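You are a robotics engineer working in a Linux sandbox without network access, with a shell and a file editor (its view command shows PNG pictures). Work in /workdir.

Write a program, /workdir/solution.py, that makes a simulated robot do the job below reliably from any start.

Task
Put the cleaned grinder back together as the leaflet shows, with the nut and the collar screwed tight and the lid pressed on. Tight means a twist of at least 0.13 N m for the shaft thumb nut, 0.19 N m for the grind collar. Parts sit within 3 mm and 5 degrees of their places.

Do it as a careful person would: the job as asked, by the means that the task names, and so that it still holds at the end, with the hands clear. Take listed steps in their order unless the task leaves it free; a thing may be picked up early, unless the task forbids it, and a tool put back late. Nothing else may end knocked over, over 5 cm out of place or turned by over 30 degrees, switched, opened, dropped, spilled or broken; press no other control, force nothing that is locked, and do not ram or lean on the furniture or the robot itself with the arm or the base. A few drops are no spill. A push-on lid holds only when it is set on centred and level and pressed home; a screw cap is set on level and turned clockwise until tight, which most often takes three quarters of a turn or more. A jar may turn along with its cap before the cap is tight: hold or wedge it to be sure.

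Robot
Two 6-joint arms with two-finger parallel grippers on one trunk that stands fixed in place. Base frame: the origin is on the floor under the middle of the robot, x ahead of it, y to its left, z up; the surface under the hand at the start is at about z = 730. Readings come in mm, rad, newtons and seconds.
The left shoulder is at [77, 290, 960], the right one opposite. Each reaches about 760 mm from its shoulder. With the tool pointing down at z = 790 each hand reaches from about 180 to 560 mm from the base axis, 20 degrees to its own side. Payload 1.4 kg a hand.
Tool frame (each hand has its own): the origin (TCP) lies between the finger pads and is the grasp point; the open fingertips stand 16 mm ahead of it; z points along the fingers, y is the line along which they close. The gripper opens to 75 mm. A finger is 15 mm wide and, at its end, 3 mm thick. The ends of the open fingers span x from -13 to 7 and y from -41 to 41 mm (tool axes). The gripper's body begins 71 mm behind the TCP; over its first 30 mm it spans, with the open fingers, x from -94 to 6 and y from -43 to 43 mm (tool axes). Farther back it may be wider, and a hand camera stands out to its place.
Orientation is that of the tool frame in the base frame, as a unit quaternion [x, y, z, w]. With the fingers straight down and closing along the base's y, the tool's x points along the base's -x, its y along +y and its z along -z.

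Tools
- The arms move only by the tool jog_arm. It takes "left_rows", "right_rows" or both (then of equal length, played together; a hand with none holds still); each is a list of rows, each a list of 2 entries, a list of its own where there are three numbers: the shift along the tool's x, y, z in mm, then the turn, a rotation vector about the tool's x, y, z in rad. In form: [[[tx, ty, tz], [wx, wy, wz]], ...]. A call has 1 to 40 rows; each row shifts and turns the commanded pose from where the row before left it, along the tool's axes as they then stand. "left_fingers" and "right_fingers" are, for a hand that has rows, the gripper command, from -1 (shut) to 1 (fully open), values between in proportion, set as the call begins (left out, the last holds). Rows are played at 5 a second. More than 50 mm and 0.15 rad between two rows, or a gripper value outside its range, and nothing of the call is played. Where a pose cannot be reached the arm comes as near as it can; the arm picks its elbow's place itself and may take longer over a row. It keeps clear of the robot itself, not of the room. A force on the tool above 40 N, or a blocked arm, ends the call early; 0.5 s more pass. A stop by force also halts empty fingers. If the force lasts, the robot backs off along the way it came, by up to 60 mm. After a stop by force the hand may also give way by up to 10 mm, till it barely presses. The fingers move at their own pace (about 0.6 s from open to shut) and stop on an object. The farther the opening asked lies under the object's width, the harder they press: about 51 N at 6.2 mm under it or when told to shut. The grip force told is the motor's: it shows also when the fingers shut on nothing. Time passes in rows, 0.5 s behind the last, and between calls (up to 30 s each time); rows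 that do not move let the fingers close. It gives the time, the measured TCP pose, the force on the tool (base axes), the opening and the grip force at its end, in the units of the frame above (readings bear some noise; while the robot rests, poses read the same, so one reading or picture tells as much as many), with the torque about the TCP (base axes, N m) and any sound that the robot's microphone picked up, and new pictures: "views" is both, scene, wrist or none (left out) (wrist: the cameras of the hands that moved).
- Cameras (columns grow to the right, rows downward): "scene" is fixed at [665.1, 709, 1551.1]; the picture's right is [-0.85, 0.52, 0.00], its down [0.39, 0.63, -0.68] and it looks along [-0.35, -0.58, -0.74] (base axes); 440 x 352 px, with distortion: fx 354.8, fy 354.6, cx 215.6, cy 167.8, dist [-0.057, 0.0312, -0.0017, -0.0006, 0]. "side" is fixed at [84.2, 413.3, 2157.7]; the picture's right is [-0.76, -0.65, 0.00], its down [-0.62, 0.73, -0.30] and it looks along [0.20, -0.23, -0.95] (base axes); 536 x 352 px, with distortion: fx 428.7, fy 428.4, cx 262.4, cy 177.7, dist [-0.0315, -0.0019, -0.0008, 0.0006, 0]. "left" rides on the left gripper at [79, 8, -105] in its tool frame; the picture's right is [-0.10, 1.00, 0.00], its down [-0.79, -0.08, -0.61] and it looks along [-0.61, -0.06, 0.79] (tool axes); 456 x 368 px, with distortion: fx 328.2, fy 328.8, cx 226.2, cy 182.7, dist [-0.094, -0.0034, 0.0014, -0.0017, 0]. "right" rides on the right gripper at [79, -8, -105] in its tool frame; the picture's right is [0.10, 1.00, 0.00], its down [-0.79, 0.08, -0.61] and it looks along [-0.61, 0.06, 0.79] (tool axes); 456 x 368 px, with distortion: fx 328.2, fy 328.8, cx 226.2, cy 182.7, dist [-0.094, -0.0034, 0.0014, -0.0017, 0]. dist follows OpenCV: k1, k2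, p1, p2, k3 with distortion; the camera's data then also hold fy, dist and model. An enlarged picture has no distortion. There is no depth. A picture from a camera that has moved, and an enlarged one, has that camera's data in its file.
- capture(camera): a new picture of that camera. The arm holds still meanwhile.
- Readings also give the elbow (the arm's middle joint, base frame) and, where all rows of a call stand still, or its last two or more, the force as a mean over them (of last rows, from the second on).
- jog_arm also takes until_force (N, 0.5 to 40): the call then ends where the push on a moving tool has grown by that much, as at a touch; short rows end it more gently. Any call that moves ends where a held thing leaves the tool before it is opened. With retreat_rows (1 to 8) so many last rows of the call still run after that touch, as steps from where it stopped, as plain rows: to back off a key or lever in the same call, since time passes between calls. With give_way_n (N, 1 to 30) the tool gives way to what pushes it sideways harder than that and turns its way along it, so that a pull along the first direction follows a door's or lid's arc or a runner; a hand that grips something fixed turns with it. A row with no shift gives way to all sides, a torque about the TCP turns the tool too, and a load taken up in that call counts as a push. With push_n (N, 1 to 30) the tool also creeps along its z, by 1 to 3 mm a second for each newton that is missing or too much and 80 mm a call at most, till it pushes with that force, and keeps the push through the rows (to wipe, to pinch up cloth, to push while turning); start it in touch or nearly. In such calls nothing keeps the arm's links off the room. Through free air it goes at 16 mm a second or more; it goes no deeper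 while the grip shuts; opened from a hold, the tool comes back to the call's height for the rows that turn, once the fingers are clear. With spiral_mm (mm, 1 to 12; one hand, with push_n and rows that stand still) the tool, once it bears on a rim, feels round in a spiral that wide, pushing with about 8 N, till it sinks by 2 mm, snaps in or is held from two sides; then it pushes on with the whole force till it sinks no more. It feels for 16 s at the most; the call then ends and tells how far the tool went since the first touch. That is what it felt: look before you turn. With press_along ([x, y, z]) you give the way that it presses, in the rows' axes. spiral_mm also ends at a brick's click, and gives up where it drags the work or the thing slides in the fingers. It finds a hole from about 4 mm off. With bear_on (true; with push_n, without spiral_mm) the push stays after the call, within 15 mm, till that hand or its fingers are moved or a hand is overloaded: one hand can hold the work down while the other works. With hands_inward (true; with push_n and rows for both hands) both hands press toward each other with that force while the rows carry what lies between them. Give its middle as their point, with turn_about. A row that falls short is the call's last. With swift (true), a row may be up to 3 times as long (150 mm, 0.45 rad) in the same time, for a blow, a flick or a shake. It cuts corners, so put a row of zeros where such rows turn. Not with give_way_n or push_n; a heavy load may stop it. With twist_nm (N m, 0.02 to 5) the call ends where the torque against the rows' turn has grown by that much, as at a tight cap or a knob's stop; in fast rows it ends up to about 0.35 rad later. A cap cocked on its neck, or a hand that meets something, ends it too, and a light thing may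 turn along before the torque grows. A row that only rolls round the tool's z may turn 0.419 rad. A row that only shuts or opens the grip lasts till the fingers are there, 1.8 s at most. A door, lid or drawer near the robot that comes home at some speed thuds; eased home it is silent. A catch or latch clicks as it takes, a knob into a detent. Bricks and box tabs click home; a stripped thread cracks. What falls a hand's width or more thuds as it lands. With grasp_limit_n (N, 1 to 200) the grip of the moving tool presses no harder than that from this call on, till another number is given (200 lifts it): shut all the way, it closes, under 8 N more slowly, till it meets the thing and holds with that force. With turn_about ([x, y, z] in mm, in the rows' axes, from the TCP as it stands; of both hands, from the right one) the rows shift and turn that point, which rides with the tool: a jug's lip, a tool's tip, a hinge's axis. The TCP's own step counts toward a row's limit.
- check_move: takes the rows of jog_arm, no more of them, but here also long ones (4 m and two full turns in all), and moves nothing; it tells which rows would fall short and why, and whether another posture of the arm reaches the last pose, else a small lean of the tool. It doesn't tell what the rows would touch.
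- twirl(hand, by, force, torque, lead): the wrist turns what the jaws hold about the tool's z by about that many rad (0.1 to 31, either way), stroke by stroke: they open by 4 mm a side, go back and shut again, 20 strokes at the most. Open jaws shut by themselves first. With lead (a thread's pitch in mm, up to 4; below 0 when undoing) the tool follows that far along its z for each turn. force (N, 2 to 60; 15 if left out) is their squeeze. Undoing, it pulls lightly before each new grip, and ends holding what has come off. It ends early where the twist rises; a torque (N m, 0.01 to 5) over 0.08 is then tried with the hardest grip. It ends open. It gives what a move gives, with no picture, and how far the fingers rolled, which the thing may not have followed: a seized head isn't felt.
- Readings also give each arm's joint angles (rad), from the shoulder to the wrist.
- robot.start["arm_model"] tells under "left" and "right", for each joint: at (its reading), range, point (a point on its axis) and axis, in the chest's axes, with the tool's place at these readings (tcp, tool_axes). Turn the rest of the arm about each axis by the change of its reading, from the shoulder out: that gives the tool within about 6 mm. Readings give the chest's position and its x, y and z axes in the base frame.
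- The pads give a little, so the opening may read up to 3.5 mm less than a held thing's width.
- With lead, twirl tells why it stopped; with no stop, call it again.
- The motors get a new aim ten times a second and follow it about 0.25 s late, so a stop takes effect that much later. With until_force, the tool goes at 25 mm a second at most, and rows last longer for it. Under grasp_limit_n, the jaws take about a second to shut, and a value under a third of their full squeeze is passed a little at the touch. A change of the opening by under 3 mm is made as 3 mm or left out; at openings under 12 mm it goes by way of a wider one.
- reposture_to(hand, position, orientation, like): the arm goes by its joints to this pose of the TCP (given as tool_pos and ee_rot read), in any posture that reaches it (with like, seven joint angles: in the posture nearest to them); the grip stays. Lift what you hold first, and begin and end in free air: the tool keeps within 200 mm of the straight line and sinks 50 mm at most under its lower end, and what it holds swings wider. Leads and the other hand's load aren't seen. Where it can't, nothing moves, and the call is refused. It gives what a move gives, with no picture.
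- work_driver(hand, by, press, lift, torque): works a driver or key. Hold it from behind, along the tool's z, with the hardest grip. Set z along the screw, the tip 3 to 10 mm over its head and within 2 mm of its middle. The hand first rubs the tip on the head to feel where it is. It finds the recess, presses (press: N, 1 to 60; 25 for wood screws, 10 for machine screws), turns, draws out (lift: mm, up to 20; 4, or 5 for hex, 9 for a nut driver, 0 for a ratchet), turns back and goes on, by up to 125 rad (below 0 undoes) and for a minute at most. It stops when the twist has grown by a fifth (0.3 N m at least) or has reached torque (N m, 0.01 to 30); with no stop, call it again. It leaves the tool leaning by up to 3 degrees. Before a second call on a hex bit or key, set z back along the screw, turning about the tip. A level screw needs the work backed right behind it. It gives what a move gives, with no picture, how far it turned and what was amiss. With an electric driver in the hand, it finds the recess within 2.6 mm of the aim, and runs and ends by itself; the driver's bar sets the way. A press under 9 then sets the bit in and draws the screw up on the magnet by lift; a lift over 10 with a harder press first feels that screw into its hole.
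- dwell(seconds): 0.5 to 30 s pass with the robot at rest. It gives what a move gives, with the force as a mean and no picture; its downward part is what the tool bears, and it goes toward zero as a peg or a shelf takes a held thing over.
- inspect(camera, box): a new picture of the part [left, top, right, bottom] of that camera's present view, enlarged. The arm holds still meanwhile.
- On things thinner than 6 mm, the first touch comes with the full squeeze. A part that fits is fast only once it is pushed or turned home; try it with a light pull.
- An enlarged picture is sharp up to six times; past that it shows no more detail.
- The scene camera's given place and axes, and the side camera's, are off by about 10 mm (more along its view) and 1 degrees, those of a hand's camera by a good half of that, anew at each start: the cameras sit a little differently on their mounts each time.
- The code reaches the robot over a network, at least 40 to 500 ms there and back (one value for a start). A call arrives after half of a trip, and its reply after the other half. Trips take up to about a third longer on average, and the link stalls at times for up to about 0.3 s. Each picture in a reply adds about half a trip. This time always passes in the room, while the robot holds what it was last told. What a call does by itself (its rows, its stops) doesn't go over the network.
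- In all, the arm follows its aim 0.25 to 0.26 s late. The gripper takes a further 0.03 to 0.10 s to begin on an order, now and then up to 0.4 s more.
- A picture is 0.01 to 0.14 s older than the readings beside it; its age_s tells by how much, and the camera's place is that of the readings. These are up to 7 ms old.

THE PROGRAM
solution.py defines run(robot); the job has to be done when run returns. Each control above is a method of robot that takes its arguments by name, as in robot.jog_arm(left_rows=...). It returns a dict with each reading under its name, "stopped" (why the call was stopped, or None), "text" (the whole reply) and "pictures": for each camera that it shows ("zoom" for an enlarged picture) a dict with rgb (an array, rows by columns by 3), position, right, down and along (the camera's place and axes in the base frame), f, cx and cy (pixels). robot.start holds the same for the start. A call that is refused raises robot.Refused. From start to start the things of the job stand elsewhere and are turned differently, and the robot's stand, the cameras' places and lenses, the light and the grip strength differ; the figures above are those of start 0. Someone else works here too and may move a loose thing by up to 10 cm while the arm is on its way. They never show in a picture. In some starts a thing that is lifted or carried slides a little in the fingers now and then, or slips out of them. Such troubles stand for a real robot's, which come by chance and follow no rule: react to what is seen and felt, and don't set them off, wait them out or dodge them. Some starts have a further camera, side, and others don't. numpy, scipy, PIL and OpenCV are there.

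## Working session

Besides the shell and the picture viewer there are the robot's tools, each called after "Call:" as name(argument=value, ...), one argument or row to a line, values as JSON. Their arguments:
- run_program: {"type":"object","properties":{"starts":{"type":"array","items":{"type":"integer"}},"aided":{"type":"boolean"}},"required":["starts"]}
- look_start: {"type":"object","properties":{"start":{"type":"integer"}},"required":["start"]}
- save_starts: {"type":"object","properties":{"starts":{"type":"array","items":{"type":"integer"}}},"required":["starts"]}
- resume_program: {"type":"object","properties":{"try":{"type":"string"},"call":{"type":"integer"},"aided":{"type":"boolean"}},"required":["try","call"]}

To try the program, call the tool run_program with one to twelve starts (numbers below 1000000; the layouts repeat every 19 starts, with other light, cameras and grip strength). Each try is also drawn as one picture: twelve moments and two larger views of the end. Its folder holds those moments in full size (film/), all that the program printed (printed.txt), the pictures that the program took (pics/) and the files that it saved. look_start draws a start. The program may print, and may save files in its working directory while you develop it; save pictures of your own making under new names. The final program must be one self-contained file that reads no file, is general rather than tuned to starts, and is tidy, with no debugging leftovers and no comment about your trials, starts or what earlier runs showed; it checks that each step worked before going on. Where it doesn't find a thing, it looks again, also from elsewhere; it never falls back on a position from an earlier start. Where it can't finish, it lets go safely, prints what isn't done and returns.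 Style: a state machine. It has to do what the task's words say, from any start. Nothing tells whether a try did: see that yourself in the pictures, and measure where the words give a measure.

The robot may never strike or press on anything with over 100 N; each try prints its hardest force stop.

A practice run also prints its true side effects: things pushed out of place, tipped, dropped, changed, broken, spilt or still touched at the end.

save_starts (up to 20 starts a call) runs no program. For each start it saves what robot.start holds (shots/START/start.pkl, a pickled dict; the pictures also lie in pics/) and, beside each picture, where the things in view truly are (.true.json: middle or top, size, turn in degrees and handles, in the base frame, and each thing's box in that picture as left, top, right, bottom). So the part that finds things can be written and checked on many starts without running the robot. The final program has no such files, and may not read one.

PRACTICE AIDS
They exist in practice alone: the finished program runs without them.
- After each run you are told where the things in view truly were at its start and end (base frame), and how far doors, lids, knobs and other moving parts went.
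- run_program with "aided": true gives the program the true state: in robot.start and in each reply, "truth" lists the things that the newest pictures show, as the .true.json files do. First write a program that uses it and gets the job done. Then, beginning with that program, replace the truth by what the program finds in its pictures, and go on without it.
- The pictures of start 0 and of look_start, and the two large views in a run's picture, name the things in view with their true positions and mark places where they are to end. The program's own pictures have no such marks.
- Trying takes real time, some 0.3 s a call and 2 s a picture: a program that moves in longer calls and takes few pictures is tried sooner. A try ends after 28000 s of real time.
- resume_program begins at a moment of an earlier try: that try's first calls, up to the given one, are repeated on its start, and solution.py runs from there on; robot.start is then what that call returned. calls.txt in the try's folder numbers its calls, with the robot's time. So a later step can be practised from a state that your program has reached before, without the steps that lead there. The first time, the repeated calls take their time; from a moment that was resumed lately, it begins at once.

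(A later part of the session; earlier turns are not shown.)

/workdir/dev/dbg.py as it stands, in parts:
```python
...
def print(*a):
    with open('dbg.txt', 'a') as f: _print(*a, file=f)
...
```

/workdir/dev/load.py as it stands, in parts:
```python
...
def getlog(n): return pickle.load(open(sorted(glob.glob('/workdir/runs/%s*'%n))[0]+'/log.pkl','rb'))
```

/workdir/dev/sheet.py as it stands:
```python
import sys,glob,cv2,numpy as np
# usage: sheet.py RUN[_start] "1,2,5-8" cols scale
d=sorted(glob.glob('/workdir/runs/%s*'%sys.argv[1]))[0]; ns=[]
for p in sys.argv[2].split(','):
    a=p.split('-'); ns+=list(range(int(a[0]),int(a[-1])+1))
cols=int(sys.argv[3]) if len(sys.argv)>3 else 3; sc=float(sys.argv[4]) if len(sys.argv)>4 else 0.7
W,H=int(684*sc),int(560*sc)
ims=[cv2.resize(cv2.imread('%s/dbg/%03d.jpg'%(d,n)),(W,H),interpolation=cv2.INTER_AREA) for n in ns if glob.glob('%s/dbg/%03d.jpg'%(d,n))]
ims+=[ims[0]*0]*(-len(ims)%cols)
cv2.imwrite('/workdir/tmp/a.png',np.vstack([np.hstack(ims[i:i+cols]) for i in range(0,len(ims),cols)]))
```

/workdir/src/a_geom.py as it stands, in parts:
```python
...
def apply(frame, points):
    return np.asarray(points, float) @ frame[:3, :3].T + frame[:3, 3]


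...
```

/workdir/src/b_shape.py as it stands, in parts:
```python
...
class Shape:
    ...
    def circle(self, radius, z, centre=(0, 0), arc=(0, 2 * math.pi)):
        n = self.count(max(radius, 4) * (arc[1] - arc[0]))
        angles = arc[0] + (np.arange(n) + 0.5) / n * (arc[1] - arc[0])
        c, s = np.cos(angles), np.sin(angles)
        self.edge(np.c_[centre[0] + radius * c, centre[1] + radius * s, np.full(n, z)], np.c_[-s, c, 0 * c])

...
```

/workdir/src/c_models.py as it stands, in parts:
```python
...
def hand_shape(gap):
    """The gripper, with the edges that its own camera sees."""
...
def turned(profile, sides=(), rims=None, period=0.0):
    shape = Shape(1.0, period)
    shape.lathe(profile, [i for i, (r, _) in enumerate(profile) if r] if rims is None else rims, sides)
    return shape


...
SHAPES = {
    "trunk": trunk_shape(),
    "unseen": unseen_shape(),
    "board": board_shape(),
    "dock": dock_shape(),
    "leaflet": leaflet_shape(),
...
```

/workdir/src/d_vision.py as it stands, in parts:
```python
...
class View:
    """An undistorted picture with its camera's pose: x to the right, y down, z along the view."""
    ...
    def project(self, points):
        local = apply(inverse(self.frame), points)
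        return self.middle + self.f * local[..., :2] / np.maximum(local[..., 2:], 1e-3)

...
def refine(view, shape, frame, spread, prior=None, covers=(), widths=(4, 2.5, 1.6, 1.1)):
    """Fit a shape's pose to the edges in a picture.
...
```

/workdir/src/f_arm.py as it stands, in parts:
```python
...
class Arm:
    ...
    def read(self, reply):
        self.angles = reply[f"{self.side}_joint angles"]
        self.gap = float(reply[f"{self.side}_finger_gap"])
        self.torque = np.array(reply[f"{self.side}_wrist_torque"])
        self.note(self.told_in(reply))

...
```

View /workdir/runs/041_start2/film.png

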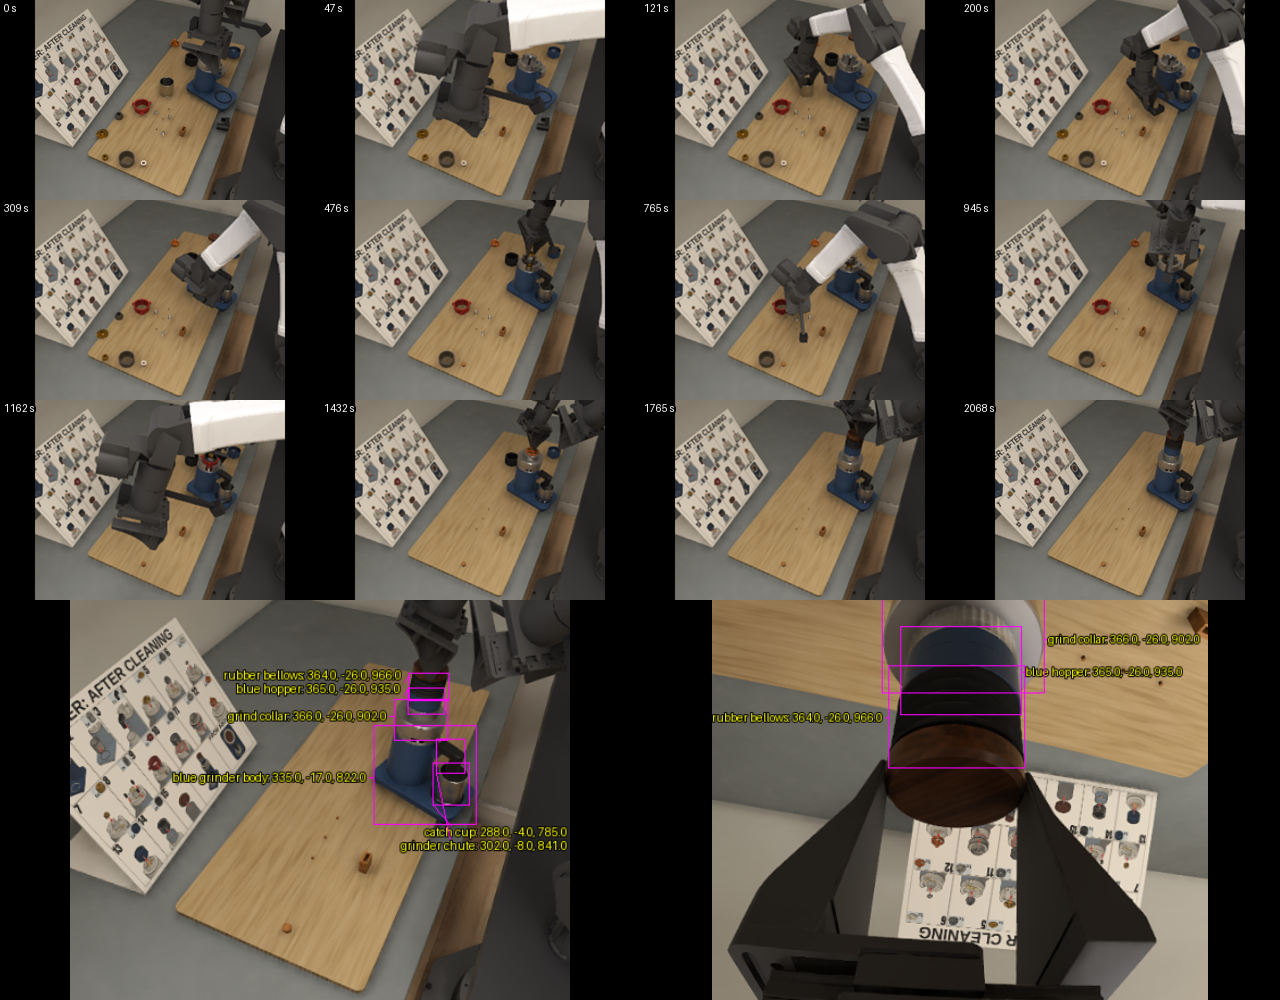

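```bash
cd /workdir; for s in 2 4; do grep "^== \(choose\|look\|search\|tighten\)" runs/040_start$s/dbg.txt | tr '\n' ';' | sed 's/choose None//g; s/== //g'; echo; done; grep -n "lid" src/c_models.py; sed -n 1,60p dev/dbg.py
```

```text
look_over None [c0 t0 r0];search None [c64 t68 r66]; [c70 t103 r209]; [c107 t169 r288]; [c184 t308 r464]; [c213 t351 r506]; [c246 t399 r554]; [c276 t439 r597];tighten nut [c304 t477 r639]; [c432 t734 r1040];search spring [c436 t742 r1046]; [c479 t801 r1104]; [c584 t996 r1332]; [c618 t1050 r1413]; [c649 t1098 r1465]; [c684 t1148 r1543];tighten collar [c723 t1213 r1681]; [c827 t1395 r2151]; [c858 t1439 r2218]; [c899 t1506 r2398];
look_over None [c0 t0 r1];search None [c64 t81 r84]; [c69 t118 r223]; [c98 t166 r269]; [c146 t253 r362]; [c178 t310 r424]; [c208 t366 r491]; [c243 t422 r564];tighten nut [c280 t488 r635]; [c479 t858 r1184]; [c512 t915 r1240]; [c539 t956 r1270]; [c569 t1012 r1341]; [c601 t1064 r1398]; [c631 t1119 r1506];tighten collar [c668 t1188 r1641]; [c798 t1429 r2266]; [c828 t1476 r2346]; [c859 t1529 r2470];search bellows [c897 t1595 r2540];search bellows [c961 t1695 r2671];search bellows [c1033 t1785 r2743];search bellows [c1101 t1874 r2810];search bellows [c1169 t1959 r2872];search bellows [c1242 t2064 r2964];search bellows [c1305 t2141 r3031];search bellows [c1373 t2222 r3101];search bellows [c1435 t2297 r3168];search bellows [c1498 t2376 r3237];search bellows [c1556 t2445 r3295];search bellows [c1629 t2536 r3372];
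199:    "lid": turned([(0, 0), (22, 0), (22, 7), (28.5, 7), (28.5, 16), (26.5, 18), (0, 18)], (3,), (1, 3, 4, 5)),

# ======== debugging hooks (not part of the final program)
import pickle, time, os, traceback
np.set_printoptions(precision=2, suppress=True, linewidth=200)
NAMES = {"body": "blue grinder body", "cup": "catch cup", "chute": "grinder chute", "sweeper": "brass sweeper", "cone": "cone burr", "spacer": "white spacer", "nut": "shaft thumb nut", "spring": "carrier spring", "carrier": "red burr carrier", "ring": "ring burr", "collar": "grind collar", "guard": "orange bean guard", "hopper": "blue hopper", "bellows": "rubber bellows", "lid": "walnut bellows lid"}
DBG = dict(n=0, truth=None, calls=0, t=0, log=[], t0=time.time(), text=False)
_print = print
def print(*a):
    with open('dbg.txt', 'a') as f: _print(*a, file=f)
def say(*a): print(*a); _print(*a)
class Spy:
    def __init__(s, r): s._r = r; s.start = r.start; s.Refused = r.Refused; DBG['truth'] = r.start.get('truth'); DBG['last'] = r.start
    def __getattr__(s, name):
        f = getattr(s._r, name)
        def call(**k):
            DBG['calls'] += 1
            o = f(**k); DBG['t'] = o.get('time', DBG['t']); DBG['last'] = o
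            if o.get('truth'): DBG['truth'] = o['truth']
            extra = [l for l in o['text'].split('\n') if l.strip() and not l.startswith(('left_', 'right_', 'chest', 'time', 'picture', 'truth', 'left joints allow', 'right joints allow'))]
            if name not in ('inspect', 'capture', 'check_move') and (extra and DBG['text'] or o.get('stopped') or any(w in o['text'] for w in ('sound', 'reach', 'thud', 'click', 'crack'))):
                print('   [%d %s]' % (DBG['calls'], name), ' | '.join(extra)[:400], 'STOP:%s' % o['stopped'] if o.get('stopped') else '')
            return o
        return call
def stamp(): return '[c%d t%.0f r%.0f]' % (DBG['calls'], DBG['t'], time.time() - DBG['t0'])
def truth_err(thing):
    if not DBG['truth'] or thing.kind not in NAMES: return ''
    ts = [t for t in DBG['truth'] if t['name'] == NAMES[thing.kind]]
    if not ts: return 'no truth'
    m = apply(thing.frame, (38.7, 0, 87)) if thing.kind == 'body' else thing.middle
    t = min(ts, key=lambda t: norm(m - t['centre']))
    return 'err %s tilt %.1f/%s' % (np.round(m - t['centre'], 1), angle_between(thing.frame[:3, 2], UP) / DEG, t.get('tilt'))
def jpg(v):
    if not hasattr(v, 'jpg'): v.jpg = cv2.imencode('.jpg', v.rgb, [1, 96])[1]
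    return v.jpg
def mark(view, shape, frame, covers, colour):
    if not hasattr(view, 'canvas'):
        view.canvas = cv2.resize(np.ascontiguousarray(view.rgb[..., ::-1]), None, fx=1.5, fy=1.5, interpolation=cv2.INTER_CUBIC); DBG['n'] += 1; view.n = DBG['n']; view.label = ''
    p, _ = view.edges(shape, frame, covers)
    for u in view.project(apply(frame, p)): cv2.circle(view.canvas, tuple(((u + 0.5) * 24 - 8).astype(int)), 12, colour, -1, cv2.LINE_AA, 4)
def flush(view, label):
    view.label += ' ' + label
    im = np.ascontiguousarray(view.canvas[::-1, ::-1] if getattr(view, 'flip', True) else view.canvas).copy(); cv2.putText(im, '%d%s' % (view.n, view.label), (3, 20), 0, 0.7, (0, 255, 255), 2)
    os.makedirs('dbg', exist_ok=True); cv2.imwrite('dbg/%03d.jpg' % view.n, im, [1, 90])
_fit = Bench.fit
def fit_dbg(self, view, camera, thing, shape=None, covers=None, **k):
    if hasattr(view, "hands") or thing.kind == "board": return _fit(self, view, camera, thing, shape, covers, **k)
    before = thing.frame; rel0 = inverse(camera.frame) @ before
    r = _fit(self, view, camera, thing, shape, covers, **k)
    view.frame = camera.frame
    mark(view, shape or thing.shape, thing.frame, self.covers(thing) if covers is None else covers, (0, 255, 0) if r else (0, 0, 255))
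    flush(view, '%s:%s' % (thing.kind, '%.2f' % r.score if r else 'X'))
    c = (shape or thing.shape).points.mean(axis=0) if thing.kind != 'body' else np.array([0, 0, 150.])
    d = apply(inverse(camera.frame) @ thing.frame, c) - apply(rel0, c)
    print('   pic%d %s %s %s moved(cam) %s %s' % (view.n, getattr(camera.holder, 'side', 'scene')[0], thing.kind, '%.2f/%d' % (r.score, r.count) if r else 'FAIL', np.round(d, 1), truth_err(thing)))
    DBG['log'].append(dict(n=view.n, kind=thing.kind, pic=dict(jpg=jpg(view), f=view.f, cx=view.middle[0], cy=view.middle[1], position=view.eye.copy(), right=view.frame[:3, 0], down=view.frame[:3, 1], along=view.frame[:3, 2]), frame=thing.frame, ok=bool(r), hands=[(a.gap, a.frame) for a in self.arms], things=[(t.kind, t.frame) for t in self.things], truth=DBG['truth']))
    return r
Bench.fit = fit_dbg
def shot(bench, arm, points=None, spare=10, label='shot'):
    v = bench.snap(arm, points, spare); mark(v, Shape(), np.eye(4), (), (0, 0, 0)); flush(v, label); print('   pic%d %s' % (v.n, label))
    DBG['log'].append(dict(n=v.n, kind=label, pic=dict(jpg=jpg(v), f=v.f, cx=v.middle[0], cy=v.middle[1], position=v.eye.copy(), right=v.frame[:3, 0], down=v.frame[:3, 1], along=v.frame[:3, 2]), hands=[(a.gap, a.frame) for a in bench.arms], things=[(t.kind, t.frame) for t in bench.things], truth=DBG['truth']))
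```

```bash
cd /workdir; python3 dev/sheet.py 041_start2 "18,20,21,26,27,15" 3 0.7; sed -n 1,200p src/c_models.py | sed -n '95,200p'
```

```text
    """Origin in the spout's mouth, x away from the tower."""
    shape = turned([(8, 0), (11, 0), (11, 37.7), (9.2, 39.9), (0, 39.9), (0, 25), (8, 25)], (1,), (0, 1, 2), TURN)
    shape.circle(9.2, 39.9, arc=(-2.3, 2.3))
    shape.prism([(-6.3, -10.6), (-39.6, -10.6), (-39.6, 10.6), (-6.3, 10.6)], 26, 39.7, corners=range(4))
    for z in (26, 39.7):
        shape.path([(-6.3, -10.6, z), (-39.6, -10.6, z), (-39.6, 10.6, z), (-6.3, 10.6, z)])
    shape.box((-38.5, -33.5), (-8, 8), (11.7, 26))
    return shape


def sweeper_shape():
    shape = turned([(4.65, 0), (19.8, 0), (19.8, 2.45), (8.85, 2.45), (8.85, 12), (4.65, 12)], (3,), period=TURN / 3)
    for k in range(3):
        shape.box((8.85, 19.55), (-0.92, 0.92), (2.45, 5.2), spin(z=k * TURN / 3))
    return shape


def cone_shape():
    shape = turned([(4.55, 0), (14.3, 0), (9.7, 17.2), (4.55, 17.2)], (), (0, 3), TURN / 9)
    shape.fluted(14.9, 0.63, 9, 0.3, 3.13)
    shape.fluted(10.1, 0.43, 9, 17.2)
    return shape


def carrier_shape():
    shape = turned([(21.3, 0), (29, 0), (29, 24), (26.1, 24), (25, 22.7), (25, 6.9), (21.3, 6.9)], (1,),
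                   period=TURN / 3)
    for k in range(3):
        shape.box((28.5, 39.3), (-5.4, 5.4), (9.2, 12.8), spin(z=k * TURN / 3))
    return shape


def guard_shape():
    shape = turned([(17.55, 0.5), (21.5, 0.9), (21.5, 9.8), (17.55, 10)], (1,))
    shape.lathe([(0, 8.4), (10.8, 8.4), (10.8, 10), (6.3, 10), (6.3, 28.4), (4.9, 30), (0, 30)], range(1, 6), (3,))
    return shape


def board_shape():
    """Origin in the middle of its top, y along its length."""
    shape = Shape(6.0)
    shape.prism(BOARD_OUTLINE, TABLE - BOARD, 0, levels=(0,))
    shape.lathe([(0, 0), (5.5, 0), (5.5, 8), (0, 8)], centre=POST[:2])
    for peg in PEGS:
        shape.lathe([(0, 0), (2, 0), (2, 6), (0, 6)], centre=peg[:2])
    return shape


def dock_shape():
    """The board's holder for the chute."""
    shape = Shape()
    shape.box((-7.7, 7.7), (-12, 12), (0, 28))
    return shape


def leaflet_shape():
    """The card and its stand.  Origin on the table under the middle of its lower edge, x to its back."""
    shape = Shape(6.0)
    corners = [(x, y, z) for x, z in ((0, 0), (155, 268), (260, 0)) for y in (-212, 212)]
    shape.hull(corners)
    shape.path([corners[i] for i in (0, 2, 3, 1, 0)])
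    return shape


def unseen_shape():
    """All that lies on the table below a level."""
    shape = Shape()
    shape.hull(list(itertools.product((170, 1000), (-800, 800), (-300, 0))))
    return shape


def trunk_shape():
    """The robot's stand, in the base frame."""
    shape = Shape()
    shape.box((-200, 156), (-425, 425), (700, 850), shown=False)
    shape.box((-200, 30), (-60, 60), (700, 1600), shown=False)
    for y in (-300, 300):
        shape.lathe([(0, 850), (51, 850), (51, 1015), (0, 1015)], centre=(60, y))
    return shape


SHAPES = {
    "trunk": trunk_shape(),
    "unseen": unseen_shape(),
    "board": board_shape(),
    "dock": dock_shape(),
    "leaflet": leaflet_shape(),
    "body": body_shape(),
    "cup": turned([(0, 0), (26.5, 0), (26.5, 58), (24.3, 58), (24.3, 3.4), (0, 3.4)], (1,)),
    "chute": chute_shape(),
    "sweeper": sweeper_shape(),
    "cone": cone_shape(),
    "spacer": turned([(4.55, 0.2), (8.3, 0.2), (8.3, 3.8), (4.55, 3.8)], (1,)),
    "nut": turned([(4.25, 0), (9, 0), (8.85, 11.85), (4.25, 11.85)], (1,)),
    "spring": turned([(3.05, 0), (4.5, 0), (4.5, 14), (3.05, 14)], (1,)),
    "carrier": carrier_shape(),
    "ring": turned([(17, 0), (23.5, 0), (23.5, 22), (20.3, 22)], (1,), (1, 2, 3)),
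    "collar": turned([(40.5, 0), (44, 0), (44, 23.2), (44, 25.3), (43.05, 26.4), (28.3, 26.4), (28.3, 45), (23.5, 45),
                      (22.6, 43.9), (22.6, 26.2), (18.9, 26.2), (18.9, 23.1), (40.5, 23.1)], (1, 5),
                     (0, 1, 2, 3, 4, 5, 6, 7, 8, 10, 11)),
    "guard": guard_shape(),
    "hopper": turned([(18.7, 0), (22, 0), (22, 7), (28.5, 7), (28.5, 36), (25.8, 36), (25.8, 22), (18.7, 11.7)],
                     (3,), (0, 1, 3, 4, 5, 7)),
    "bellows": turned([(22.5, 0), (25, 0), (25, 6), (27.8, 6), (28, 38), (22.5, 38)], (3,), (0, 1, 3, 4, 5)),
    "lid": turned([(0, 0), (22, 0), (22, 7), (28.5, 7), (28.5, 16), (26.5, 18), (0, 18)], (3,), (1, 3, 4, 5)),
}
```

View /workdir/tmp/a.png

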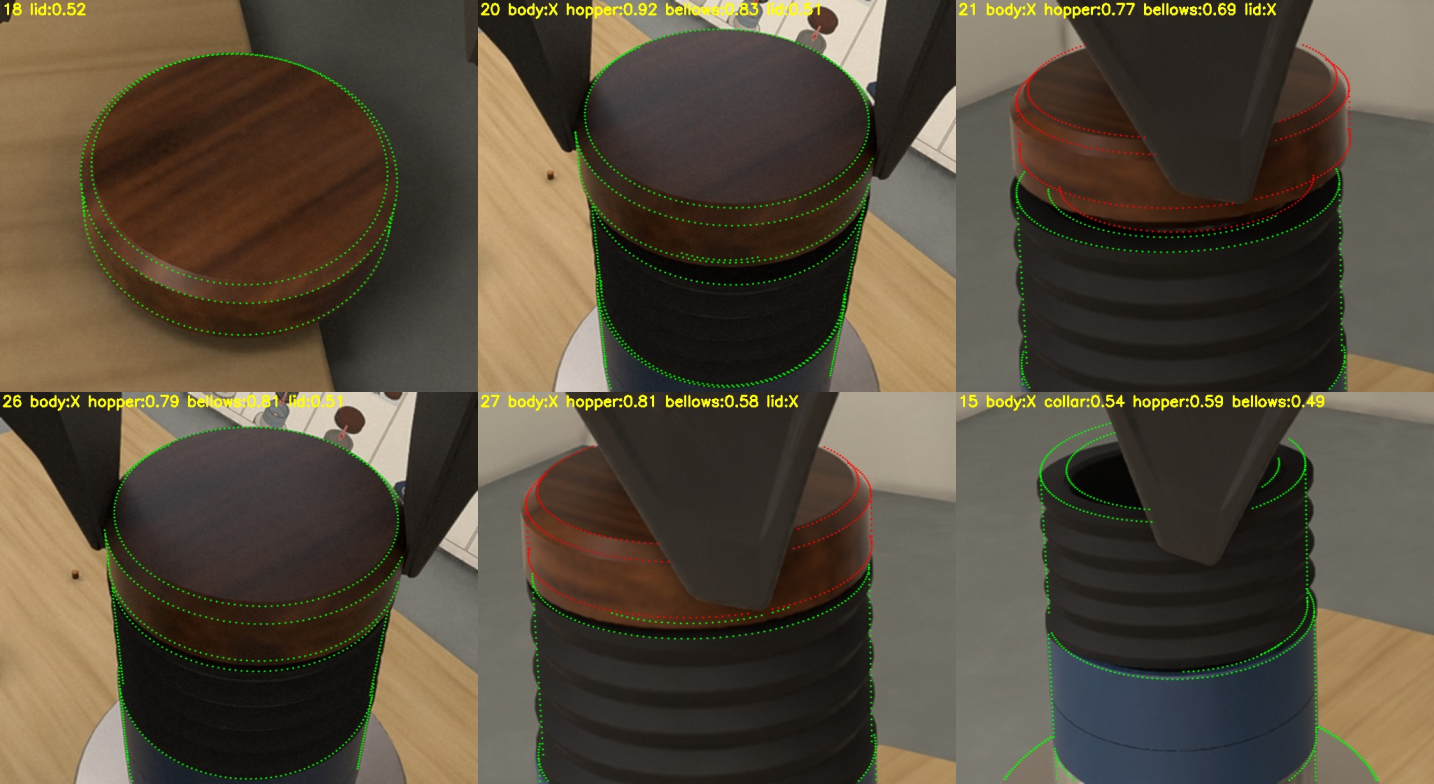

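```bash
cd /workdir; grep -i "lid" truth_all.txt | head -8; sed -n 1,70p src/c_models.py; sed -n 1,245p src/d_vision.py | grep -n "def \|class "; cat dev/load.py
```

```text
  walnut bellows lid   [525, -449, 749] [57, 57, 18] yaw -94 tilt 0 [740, 758] 
  walnut bellows lid   [567, -392, 749] [57, 57, 18] yaw 155 tilt 0 [740, 758] 
  walnut bellows lid   [636, -301, 749] [57, 57, 18] yaw -153 tilt 0 [740, 758] 


# ---------------------------------------------------------------- the hand, the grinder and its parts

TABLE, BOARD = 730.0, 740.0
TURN = 2 * math.pi

# Sections of a finger: z, front x, back x, and from half the opening out: pad, front edge, back edge.
FINGER = np.array([(16.0, 6.95, -3.3, -0.57, 2.8, 2.8), (-10.55, 7.0, -27.85, 0.89, 7.65, 6.6),
                   (-34.0, 7.2, -49.5, 2.18, 17.15, 14.1), (-52.4, 7.45, -70.0, 3.2, 24.6, 21.0),
                   (-70.2, 7.9, -85.0, 4.2, 24.0, 21.0)])
HAND_BALLS = np.array([(x, y, z, 8) for x in np.linspace(-87, -1, 8) for y in np.linspace(-36, 36, 7) for z in (-78, -94)] +
                      [(-44, 0, -115, 35), (-44, 0, -150, 35), (-85, 0, -118, 28),
                       (82, 0, -110, 28), (50, 0, -132, 16), (15, 0, -148, 16)], float)
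# The hand as the robot's own check for collisions sees it.
COARSE_HAND = np.array([(x, side * y, z, r) for side in (1, -1) for x, y, z, r in (
    (-9, 39, 9, 19), (5, 56, -40, 12), (-20, 63, -70, 14), (-74, 52, -58, 19), (-35, 55, -31, 13),
    (-35, 5, -140, 37), (32, 5, -140, 17), (71, 13, -107, 17), (90, 16, -112, 13))], float)
PAD = np.array([0.5, 0.0, 13.0])


@functools.lru_cache(64)
def hand_shape(gap):
    """The gripper, with the edges that its own camera sees."""
    shape = Shape()
    for side in (1, -1):
        levels = [[(x, side * (gap / 2 + y), z) for x, y in ((front, pad), (front, thick), (back, thin), (back, pad))]
                  for z, front, back, pad, thick, thin in FINGER]
        for lower, upper in zip(levels, levels[1:]):
            shape.hull(lower + upper)
        shape.path([level[1] for level in levels])
        shape.path([level[3] for level in levels[:3]])
        shape.edge(np.linspace(levels[0][0], levels[0][1], 8)[1:-1], [(0, 1, 0)] * 6)
    shape.box((-96, 11), (-62, 62), (-101, -66), shown=False)
    shape.lathe([(0, -200), (30, -200), (30, -101), (0, -101)], centre=(-44, 0))
    return shape


@functools.lru_cache(64)
def hand_balls(gap):
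    """The gripper as balls (x, y, z, radius) for testing room; they grow with the distance from the tips."""
    balls = []
    for k, z in enumerate(np.r_[17, 14, 11, 8:-68:-3.5]):
        front, _, pad, thick, thin = (np.interp(-z, -FINGER[:, 0], FINGER[:, column]) for column in range(1, 6))
        back = z - 25.5
        inner = int((front - back) / (3.5 + 0.15 * (17 - z))) if k < 5 or k % 2 else 0
        for share in np.linspace(0, 1, 2 + inner):
            for y in (pad, thick + share * (thin - thick)):
                balls += [(front + share * (back - front), side * (gap / 2 + y), z, 0.03 * (17 - z)) for side in (1, -1)]
    return np.vstack([balls, HAND_BALLS])


def turned(profile, sides=(), rims=None, period=0.0):
    shape = Shape(1.0, period)
    shape.lathe(profile, [i for i, (r, _) in enumerate(profile) if r] if rims is None else rims, sides)
    return shape


def rounded(x, half_x, half_y, radius):
    """Outline of a rectangle with round corners whose middle is at (x, 0)."""
    return [(x + sx * (half_x - radius) + radius * math.cos(angle), sy * (half_y - radius) + radius * math.sin(angle))
            for k, (sx, sy) in enumerate(((1, 1), (-1, 1), (-1, -1), (1, -1)))
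            for angle in np.linspace(k, k + 1, 5) * TURN / 4]


SLOTS = [TURN / 6, TURN / 2, -TURN / 6]
BASE_MIDDLE = 38.7
BOARD_OUTLINE, BASE_OUTLINE = rounded(0, 160, 420, 12), rounded(BASE_MIDDLE, 90, 55, 21.3)
POST, DOCK, PEGS = (-20, 375, 8), (-83.5, 215, 0), [(5, y, 0) for y in (130, 182.5, 235)]

5:def sample(image, uv):
13:def camera_frame(picture):
18:def hidden_by(covers, points, eye):
33:class View:
38:    def __init__(self, picture, frame=None):
51:    def tone(self):
54:    def cut(self, point=None, radius=0.0):
66:    def look_up(self, values, points):
71:    def pixels(self, step):
76:    def eye(self):
79:    def project(self, points):
83:    def ray(self, uv):
87:    def ground(self, uv, z):
91:    def holds(self, uv, border=2):
94:    def scale(self, points):
98:    def normals(self, points, tangents):
103:    def edges(self, shape, frame, covers=(), border=2, most=1500):
115:    def response(self, shrink):
135:    def slide(self, points, tangents, reach, shrink=2):
148:    def crests(self, uv, normal, reach):
162:def match(view, points, tangents, width):
172:class Fit:
175:    def __init__(self, frame, score, points, info):
179:def refine(view, shape, frame, spread, prior=None, covers=(), widths=(4, 2.5, 1.6, 1.1)):
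210:def search(view, shape, guesses, reach, covers=(), keep=3, level=False):
236:def variants(shape, cov, centre):
import glob,pickle,sys,time
for f in sorted(glob.glob('/workdir/src/*.py')): exec(compile(open(f).read(),f,'exec'))
np.set_printoptions(precision=2,suppress=True,linewidth=200)
def getlog(n): return pickle.load(open(sorted(glob.glob('/workdir/runs/%s*'%n))[0]+'/log.pkl','rb'))
```

```bash
cd /workdir; cat src/d_vision.py | sed -n 95,245p
```

```text
        """Pixels to the millimetre at points."""
        return self.f / np.maximum((points - self.eye) @ self.frame[:3, 2], 1.0)

    def normals(self, points, tangents):
        uv = self.project(points)
        along = self.project(points + 0.05 * tangents) - uv
        return uv, unit(along)[:, ::-1] * (1, -1), np.linalg.norm(along, axis=1) / 0.05

    def edges(self, shape, frame, covers=(), border=2, most=1500):
        """The shape's edges that show, in its own frame."""
        eye = apply(inverse(frame), self.eye)
        points, tangents = shape.edges_from(eye)
        placed = apply(frame, points)
        uv, _, stretch = self.normals(placed, tangents @ frame[:3, :3].T)
        keep = self.holds(uv, border) & (stretch > 0.3 * self.scale(placed))
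        keep &= np.cumsum(keep) % (1 + keep.sum() // most) == 0
        keep[keep] = ~shape.hides(points[keep], eye)
        keep[keep] = ~hidden_by(covers, placed[keep], self.eye)
        return points[keep], tangents[keep]

    def response(self, shrink):
        """For each direction, how much edge there is at or next to each pixel of the shrunk picture."""
        if shrink not in self.responses:
            tone = cv2.GaussianBlur(self.tone, (0, 0), 0.3 + 0.25 * shrink)
            dx, dy = (cv2.Sobel(tone, cv2.CV_32F, *order, scale=1 / 8) for order in ((1, 0), (0, 1)))
            xx, yy, xy = (dx * dx).mean(axis=2), (dy * dy).mean(axis=2), (dx * dy).mean(axis=2)
            strength = np.sqrt(xx + yy)
            angle = 0.5 * np.arctan2(2 * xy, xx - yy)
            grid, across = self.pixels(1), np.stack([np.cos(angle), np.sin(angle)], -1)
            crest = (strength >= sample(strength, grid + across)) & (strength >= sample(strength, grid - across))
            strength = crest * strength ** 2 / (strength ** 2 + 2.5 ** 2)
            maps = []
            for k in range(self.BINS):
                layer = strength * np.maximum(np.cos(2 * angle - 2 * math.pi * k / self.BINS), 0) ** 3
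                layer = cv2.dilate(layer.astype(np.float32), np.ones((shrink | 1, shrink | 1)))[::shrink, ::shrink]
                layer = np.maximum(layer, 0.7 * cv2.dilate(layer, np.ones((3, 3))))
                maps.append(layer - 0.6 * cv2.blur(layer, (13, 13)))
            self.responses[shrink] = np.array(maps)
        return self.responses[shrink]

    def slide(self, points, tangents, reach, shrink=2):
        """Score of edges for each shift in the picture of up to `reach` pixels, and the shifts."""
        maps = self.response(shrink)
        r = max(1, round(reach / shrink))
        uv, normal, _ = self.normals(points, tangents)
        bins = np.round(np.arctan2(normal[:, 1], normal[:, 0]) / math.pi * self.BINS).astype(int) % self.BINS
        total = np.zeros((2 * r + 1, 2 * r + 1), np.float32)
        for (u, v), k in zip(np.round(uv / shrink).astype(int).tolist(), bins.tolist()):
            left, top = max(u - r, 0), max(v - r, 0)
            patch = maps[k, top:max(v + r + 1, 0), left:max(u + r + 1, 0)]
            total[top - v + r:top - v + r + patch.shape[0], left - u + r:left - u + r + patch.shape[1]] += patch
        return total / max(len(uv), 12), np.arange(-r, r + 1) * shrink

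    def crests(self, uv, normal, reach):
        """Offsets along the normals at which the colour changes most, and how clear each is."""
        steps = np.arange(-reach - 1.5, reach + 2)
        tangent = normal[:, ::-1] * (1, -1)
        grid = (uv[:, None, None] + steps[:, None, None] * normal[:, None, None]
                + np.array([-1.5, 0, 1.5])[:, None] * tangent[:, None, None])
        profile = sample(self.tone, grid).mean(axis=2)
        slope = np.sqrt((np.diff(profile, axis=1) ** 2).mean(axis=2))
        before, here, after = slope[:, :-2], slope[:, 1:-1], slope[:, 2:]
        crest = (here > before) & (here >= after)
        offsets = steps[1:-2] + 0.5 + 0.5 * (before - after) / np.minimum(before - 2 * here + after, -1e-6) * crest
        return offsets, crest * here ** 2 / (here ** 2 + 3.0 ** 2)


def match(view, points, tangents, width):
    """For each edge point: its normal in the picture, the offset to the likeliest crest, and its weight."""
    uv, normal, _ = view.normals(points, tangents)
    offsets, clear = view.crests(uv, normal, math.ceil(2.5 * width))
    weights = clear * np.exp(-0.5 * (offsets / width) ** 2)
    best = weights.argmax(axis=1)
    rows = np.arange(len(uv))
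    return normal, offsets[rows, best], weights[rows, best] * view.holds(uv)


class Fit:
    """A shape's pose as fitted to a picture; `info` is what the picture alone tells about it."""

    def __init__(self, frame, score, points, info):
        self.frame, self.score, self.points, self.count, self.info = frame, score, points, len(points), info


def refine(view, shape, frame, spread, prior=None, covers=(), widths=(4, 2.5, 1.6, 1.1)):
    """Fit a shape's pose to the edges in a picture.

    The pose is drawn toward `prior`, with the given spreads of its six freedoms (or their information matrix).
    """
    prior = frame if prior is None else prior
    spread = np.asarray(spread, float)
    stiffness = np.diag(spread ** -2.0) if spread.ndim == 1 else spread
    info = np.zeros((6, 6))
    for stage, width in enumerate(widths):
        if stage in (0, len(widths) - 2):
            points, tangents = view.edges(shape, frame, covers)
            if len(points) < 8:
                return Fit(frame, 0.0, points, info)
        for _ in range(3):
            placed = apply(frame, points)
            normal, offset, weight = match(view, placed, tangents @ frame[:3, :3].T, width)
            local = apply(inverse(view.frame), placed)
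            pull = np.c_[normal, -(normal * local[:, :2]).sum(axis=1) / local[:, 2]] * (view.f / local[:, 2:])
            pull = pull @ view.frame[:3, :3].T @ frame[:3, :3]
            jacobian = np.c_[pull, np.cross(points, pull)]
            weight = weight * min(1, 60 / len(points)) / max(0.6 * width, 0.8) ** 2
            info = jacobian.T @ (jacobian * weight[:, None])
            off = inverse(prior) @ frame
            step = np.linalg.solve(info + stiffness,
                                   jacobian.T @ (weight * offset) - stiffness @ np.r_[off[:3, 3], rotvec(off)])
            frame = frame @ twist(step)
    score = match(view, apply(frame, points), tangents @ frame[:3, :3].T, widths[-1])[2].mean()
    return Fit(frame, float(score), points, info)


def search(view, shape, guesses, reach, covers=(), keep=3, level=False):
    """The likeliest poses among guesses that may each be off by `reach` mm across the view.

    With `level` they are moved in their own height, else at their distance from the camera.
    """
    found = []
    for frame in guesses:
        points, tangents = view.edges(shape, frame, covers, -reach * view.scale(frame[:3, 3]), 350)
        if len(points) < 8:
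            continue
        points, tangents = apply(frame, points), tangents @ frame[:3, :3].T
        middle = points.mean(axis=0)
        scale = view.scale(middle)
        total, shifts = view.slide(points, tangents, reach * scale, int(np.clip(round(0.7 * scale), 1, 3)))
        rows, columns = np.nonzero(total == cv2.dilate(total, np.ones((7, 7))))
        for i in np.argsort(-total[rows, columns])[:keep]:
            uv = view.project(middle) + (shifts[columns[i]], shifts[rows[i]])
            ray = view.ray(uv)
            if level:
                place = view.ground(uv, middle[2])
            else:
                place = view.eye + ray * view.f / scale / (ray @ view.frame[:3, 2])
            found.append((float(total[rows[i], columns[i]]), shift(*(place - middle)) @ frame))
    return [frame for _, frame in sorted(found, key=lambda item: -item[0])[:keep]]


def variants(shape, cov, centre):
    """Small turns about a point that cover the doubt about a shape's rotation."""
    step = np.clip(4 / norm((shape.high - shape.low)[:2]), 0.06, 0.14)
    span = min(2.2 * math.sqrt(cov[5, 5]), shape.period / 2)
    turns = [np.outer(np.arange(-(span // step), span // step + 1) * step, UP)]
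    values, axes = np.linalg.eigh(cov[3:5, 3:5])
    for value, axis in zip(values, axes.T):
        count = 2.2 * math.sqrt(max(value, 0)) // 0.18
        turns.append(np.outer(np.arange(-count, count + 1) * 0.18, np.r_[axis, 0]))
    return [shift(*centre) @ spin(*(a + b)) @ spin(*yaw) @ shift(*-centre) for yaw, a, b in itertools.product(*turns)]
```

```bash
cd /workdir; export OMP_NUM_THREADS=1 OPENBLAS_NUM_THREADS=1; cat > /tmp/lid.py <<'E'
exec(open('/workdir/dev/load.py').read())
L=getlog('041_start2')
def view_of(e):
    p=dict(e['pic']); p['rgb']=cv2.imdecode(p['jpg'],1); return View(p)
E=[e for e in L if e['kind']=='lid' and e['n'] in (18,19,20,21,23,26,27,29,36,37)]
data=[(view_of(e),e['frame'],[(hand_shape(round(g)),f,0.8) for g,f in e['hands']]+[(SHAPES[k],f,0.3) for k,f in e['things'] if k=='bellows']) for e in E]
def mk(p):
    rp,hp,R,z1,rt=p
    return turned([(0,0),(rp,0),(rp,hp),(R,hp),(R,z1),(rt,18),(0,18)],(3,),(1,3,4,5))
def sc(p,show=False):
    s=mk(p); r=[refine(v,s,f,[1.5]*3+[0.03]*3,None,c,(8,4,2.5,1.6,1.1)) for v,f,c in data]
    if show: print(p,np.round([x.score for x in r],2))
    return np.mean([x.score for x in r])
p=[22,4,28.5,16,26.5]
sc([22,7,28.5,16,26.5],1); sc(p,1)
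for it in range(2):
  for k,vals in ((1,[3,3.5,4,4.5,5,5.5,6]),(3,[15,15.5,16,16.5,17]),(4,[25.5,26,26.5,27,27.5]),(0,[20,21,22,23,24,25])):
    r=[(sc(p[:k]+[v]+p[k+1:]),v) for v in vals]; print(k,np.round(r,3).tolist()); p[k]=max(r)[1]
sc(p,1)
ims=[]
for v,f,c in [data[i] for i in (0,2,3,6)]:
    s=mk(p); r=refine(v,s,f,[1.5]*3+[0.03]*3,None,c,(8,4,2.5,1.6,1.1))
    im=cv2.resize(np.ascontiguousarray((255*(v.rgb[...,::-1]/255.)**0.6).astype(np.uint8)),None,fx=1.7,fy=1.7,interpolation=cv2.INTER_CUBIC)
    for u in v.project(apply(r.frame,r.points[::3])): cv2.circle(im,tuple(((u+0.5)*1.7*16-8).astype(int)),12,(0,255,0),-1,cv2.LINE_AA,4)
    ims.append(im[::-1,::-1])
cv2.imwrite('/workdir/tmp/a.png',np.vstack([np.hstack(ims[:2]),np.hstack(ims[2:])]))
E
python3 /tmp/lid.py
```

```text
[22, 7, 28.5, 16, 26.5] [0.5  0.53 0.52 0.43 0.4  0.48 0.43 0.45 0.48 0.43]
[22, 4, 28.5, 16, 26.5] [0.48 0.64 0.6  0.46 0.45 0.62 0.53 0.45 0.62 0.54]
1 [[0.533, 3.0], [0.539, 3.5], [0.54, 4.0], [0.576, 4.5], [0.605, 5.0], [0.565, 5.5], [0.581, 6.0]]
3 [[0.672, 15.0], [0.631, 15.5], [0.605, 16.0], [0.578, 16.5], [0.555, 17.0]]
4 [[0.571, 25.5], [0.643, 26.0], [0.672, 26.5], [0.569, 27.0], [0.523, 27.5]]
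0 [[0.685, 20.0], [0.702, 21.0], [0.672, 22.0], [0.674, 23.0], [0.667, 24.0], [0.663, 25.0]]
1 [[0.6, 3.0], [0.608, 3.5], [0.579, 4.0], [0.642, 4.5], [0.702, 5.0], [0.583, 5.5], [0.539, 6.0]]
3 [[0.702, 15.0], [0.662, 15.5], [0.635, 16.0], [0.606, 16.5], [0.582, 17.0]]
4 [[0.599, 25.5], [0.674, 26.0], [0.702, 26.5], [0.598, 27.0], [0.551, 27.5]]
0 [[0.685, 20.0], [0.702, 21.0], [0.672, 22.0], [0.674, 23.0], [0.667, 24.0], [0.663, 25.0]]
[21, 5, 28.5, 15, 26.5] [0.58 0.78 0.74 0.7  0.7  0.72 0.68 0.7  0.72 0.68]
```

View /workdir/tmp/a.png

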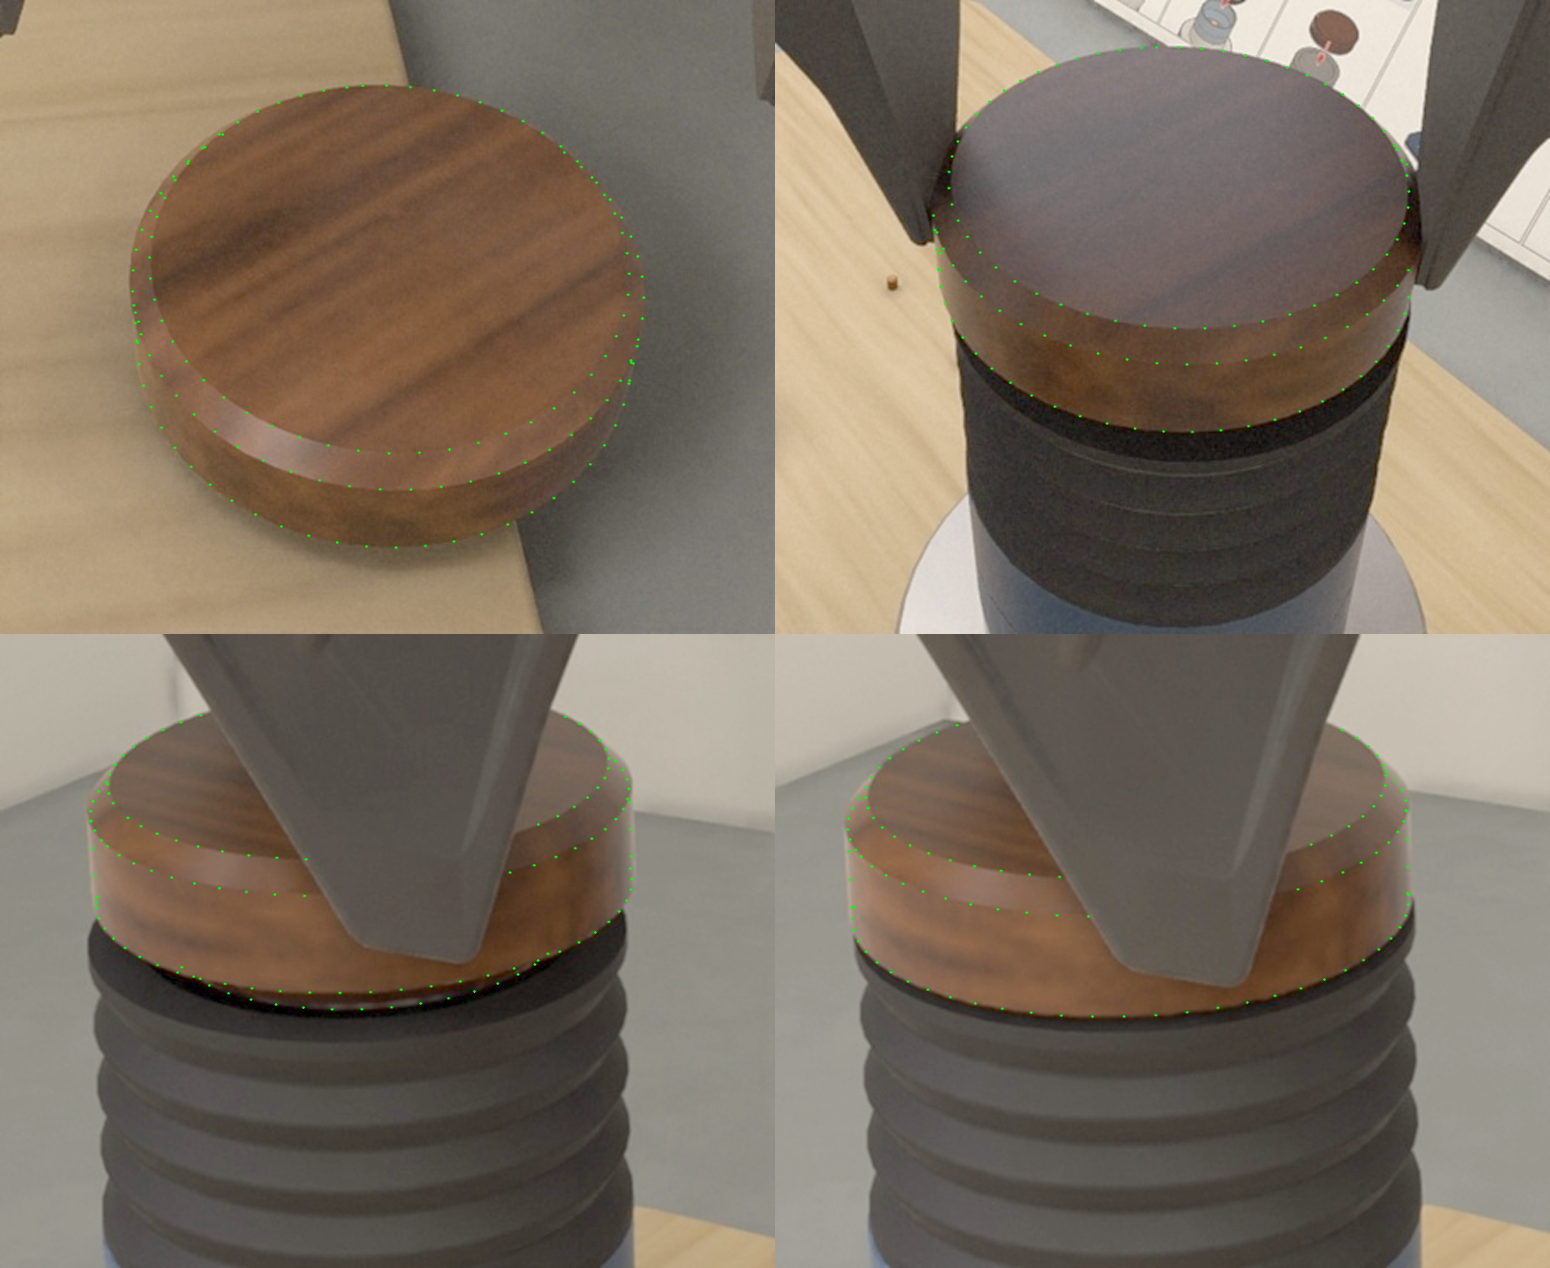

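```bash
cd /workdir; grep -il "press" runs/*/dbg.txt runs/*/printed.txt | head; grep -l "\.press(" dev/*.py bak/*/* 2>/dev/null; ls dev; grep -ih "press" runs/03*/dbg.txt runs/03*/printed.txt | grep -v Traceback | head -20
```

```text
runs/025_start7/dbg.txt
dev/e_asm.py
bak/src_1300/l_job.py
base0.py
build.sh
crop.py
dbg.py
e_asm.py
e_body.py
e_common.py
e_creep.py
e_find.py
e_fric.py
e_glide.py
e_job.py
e_nut.py
e_self.py
e_sink.py
e_survey.py
ed.py
kin0.py
lg.py
load.py
m_body.py
m_body2.py
m_body3.py
m_body4.py
m_cal.py
m_cal2.py
m_cal3.py
m_cal4.py
m_chute.py
m_fing.py
m_fing2.py
m_fing3.py
m_fing4.py
m_k.py
m_one.py
m_parts.py
m_self.py
m_self2.py
m_sp.py
m_tri.py
meas.py
mont.py
o_board.py
o_cover.py
o_feas.py
o_find.py
o_spring.py
off.py
ol.py
pans.py
plotlay.py
sheet.py
short.py
showlog.py
sv.py
t.py
truth.py
wrap0.py
x.py
x0.py
```

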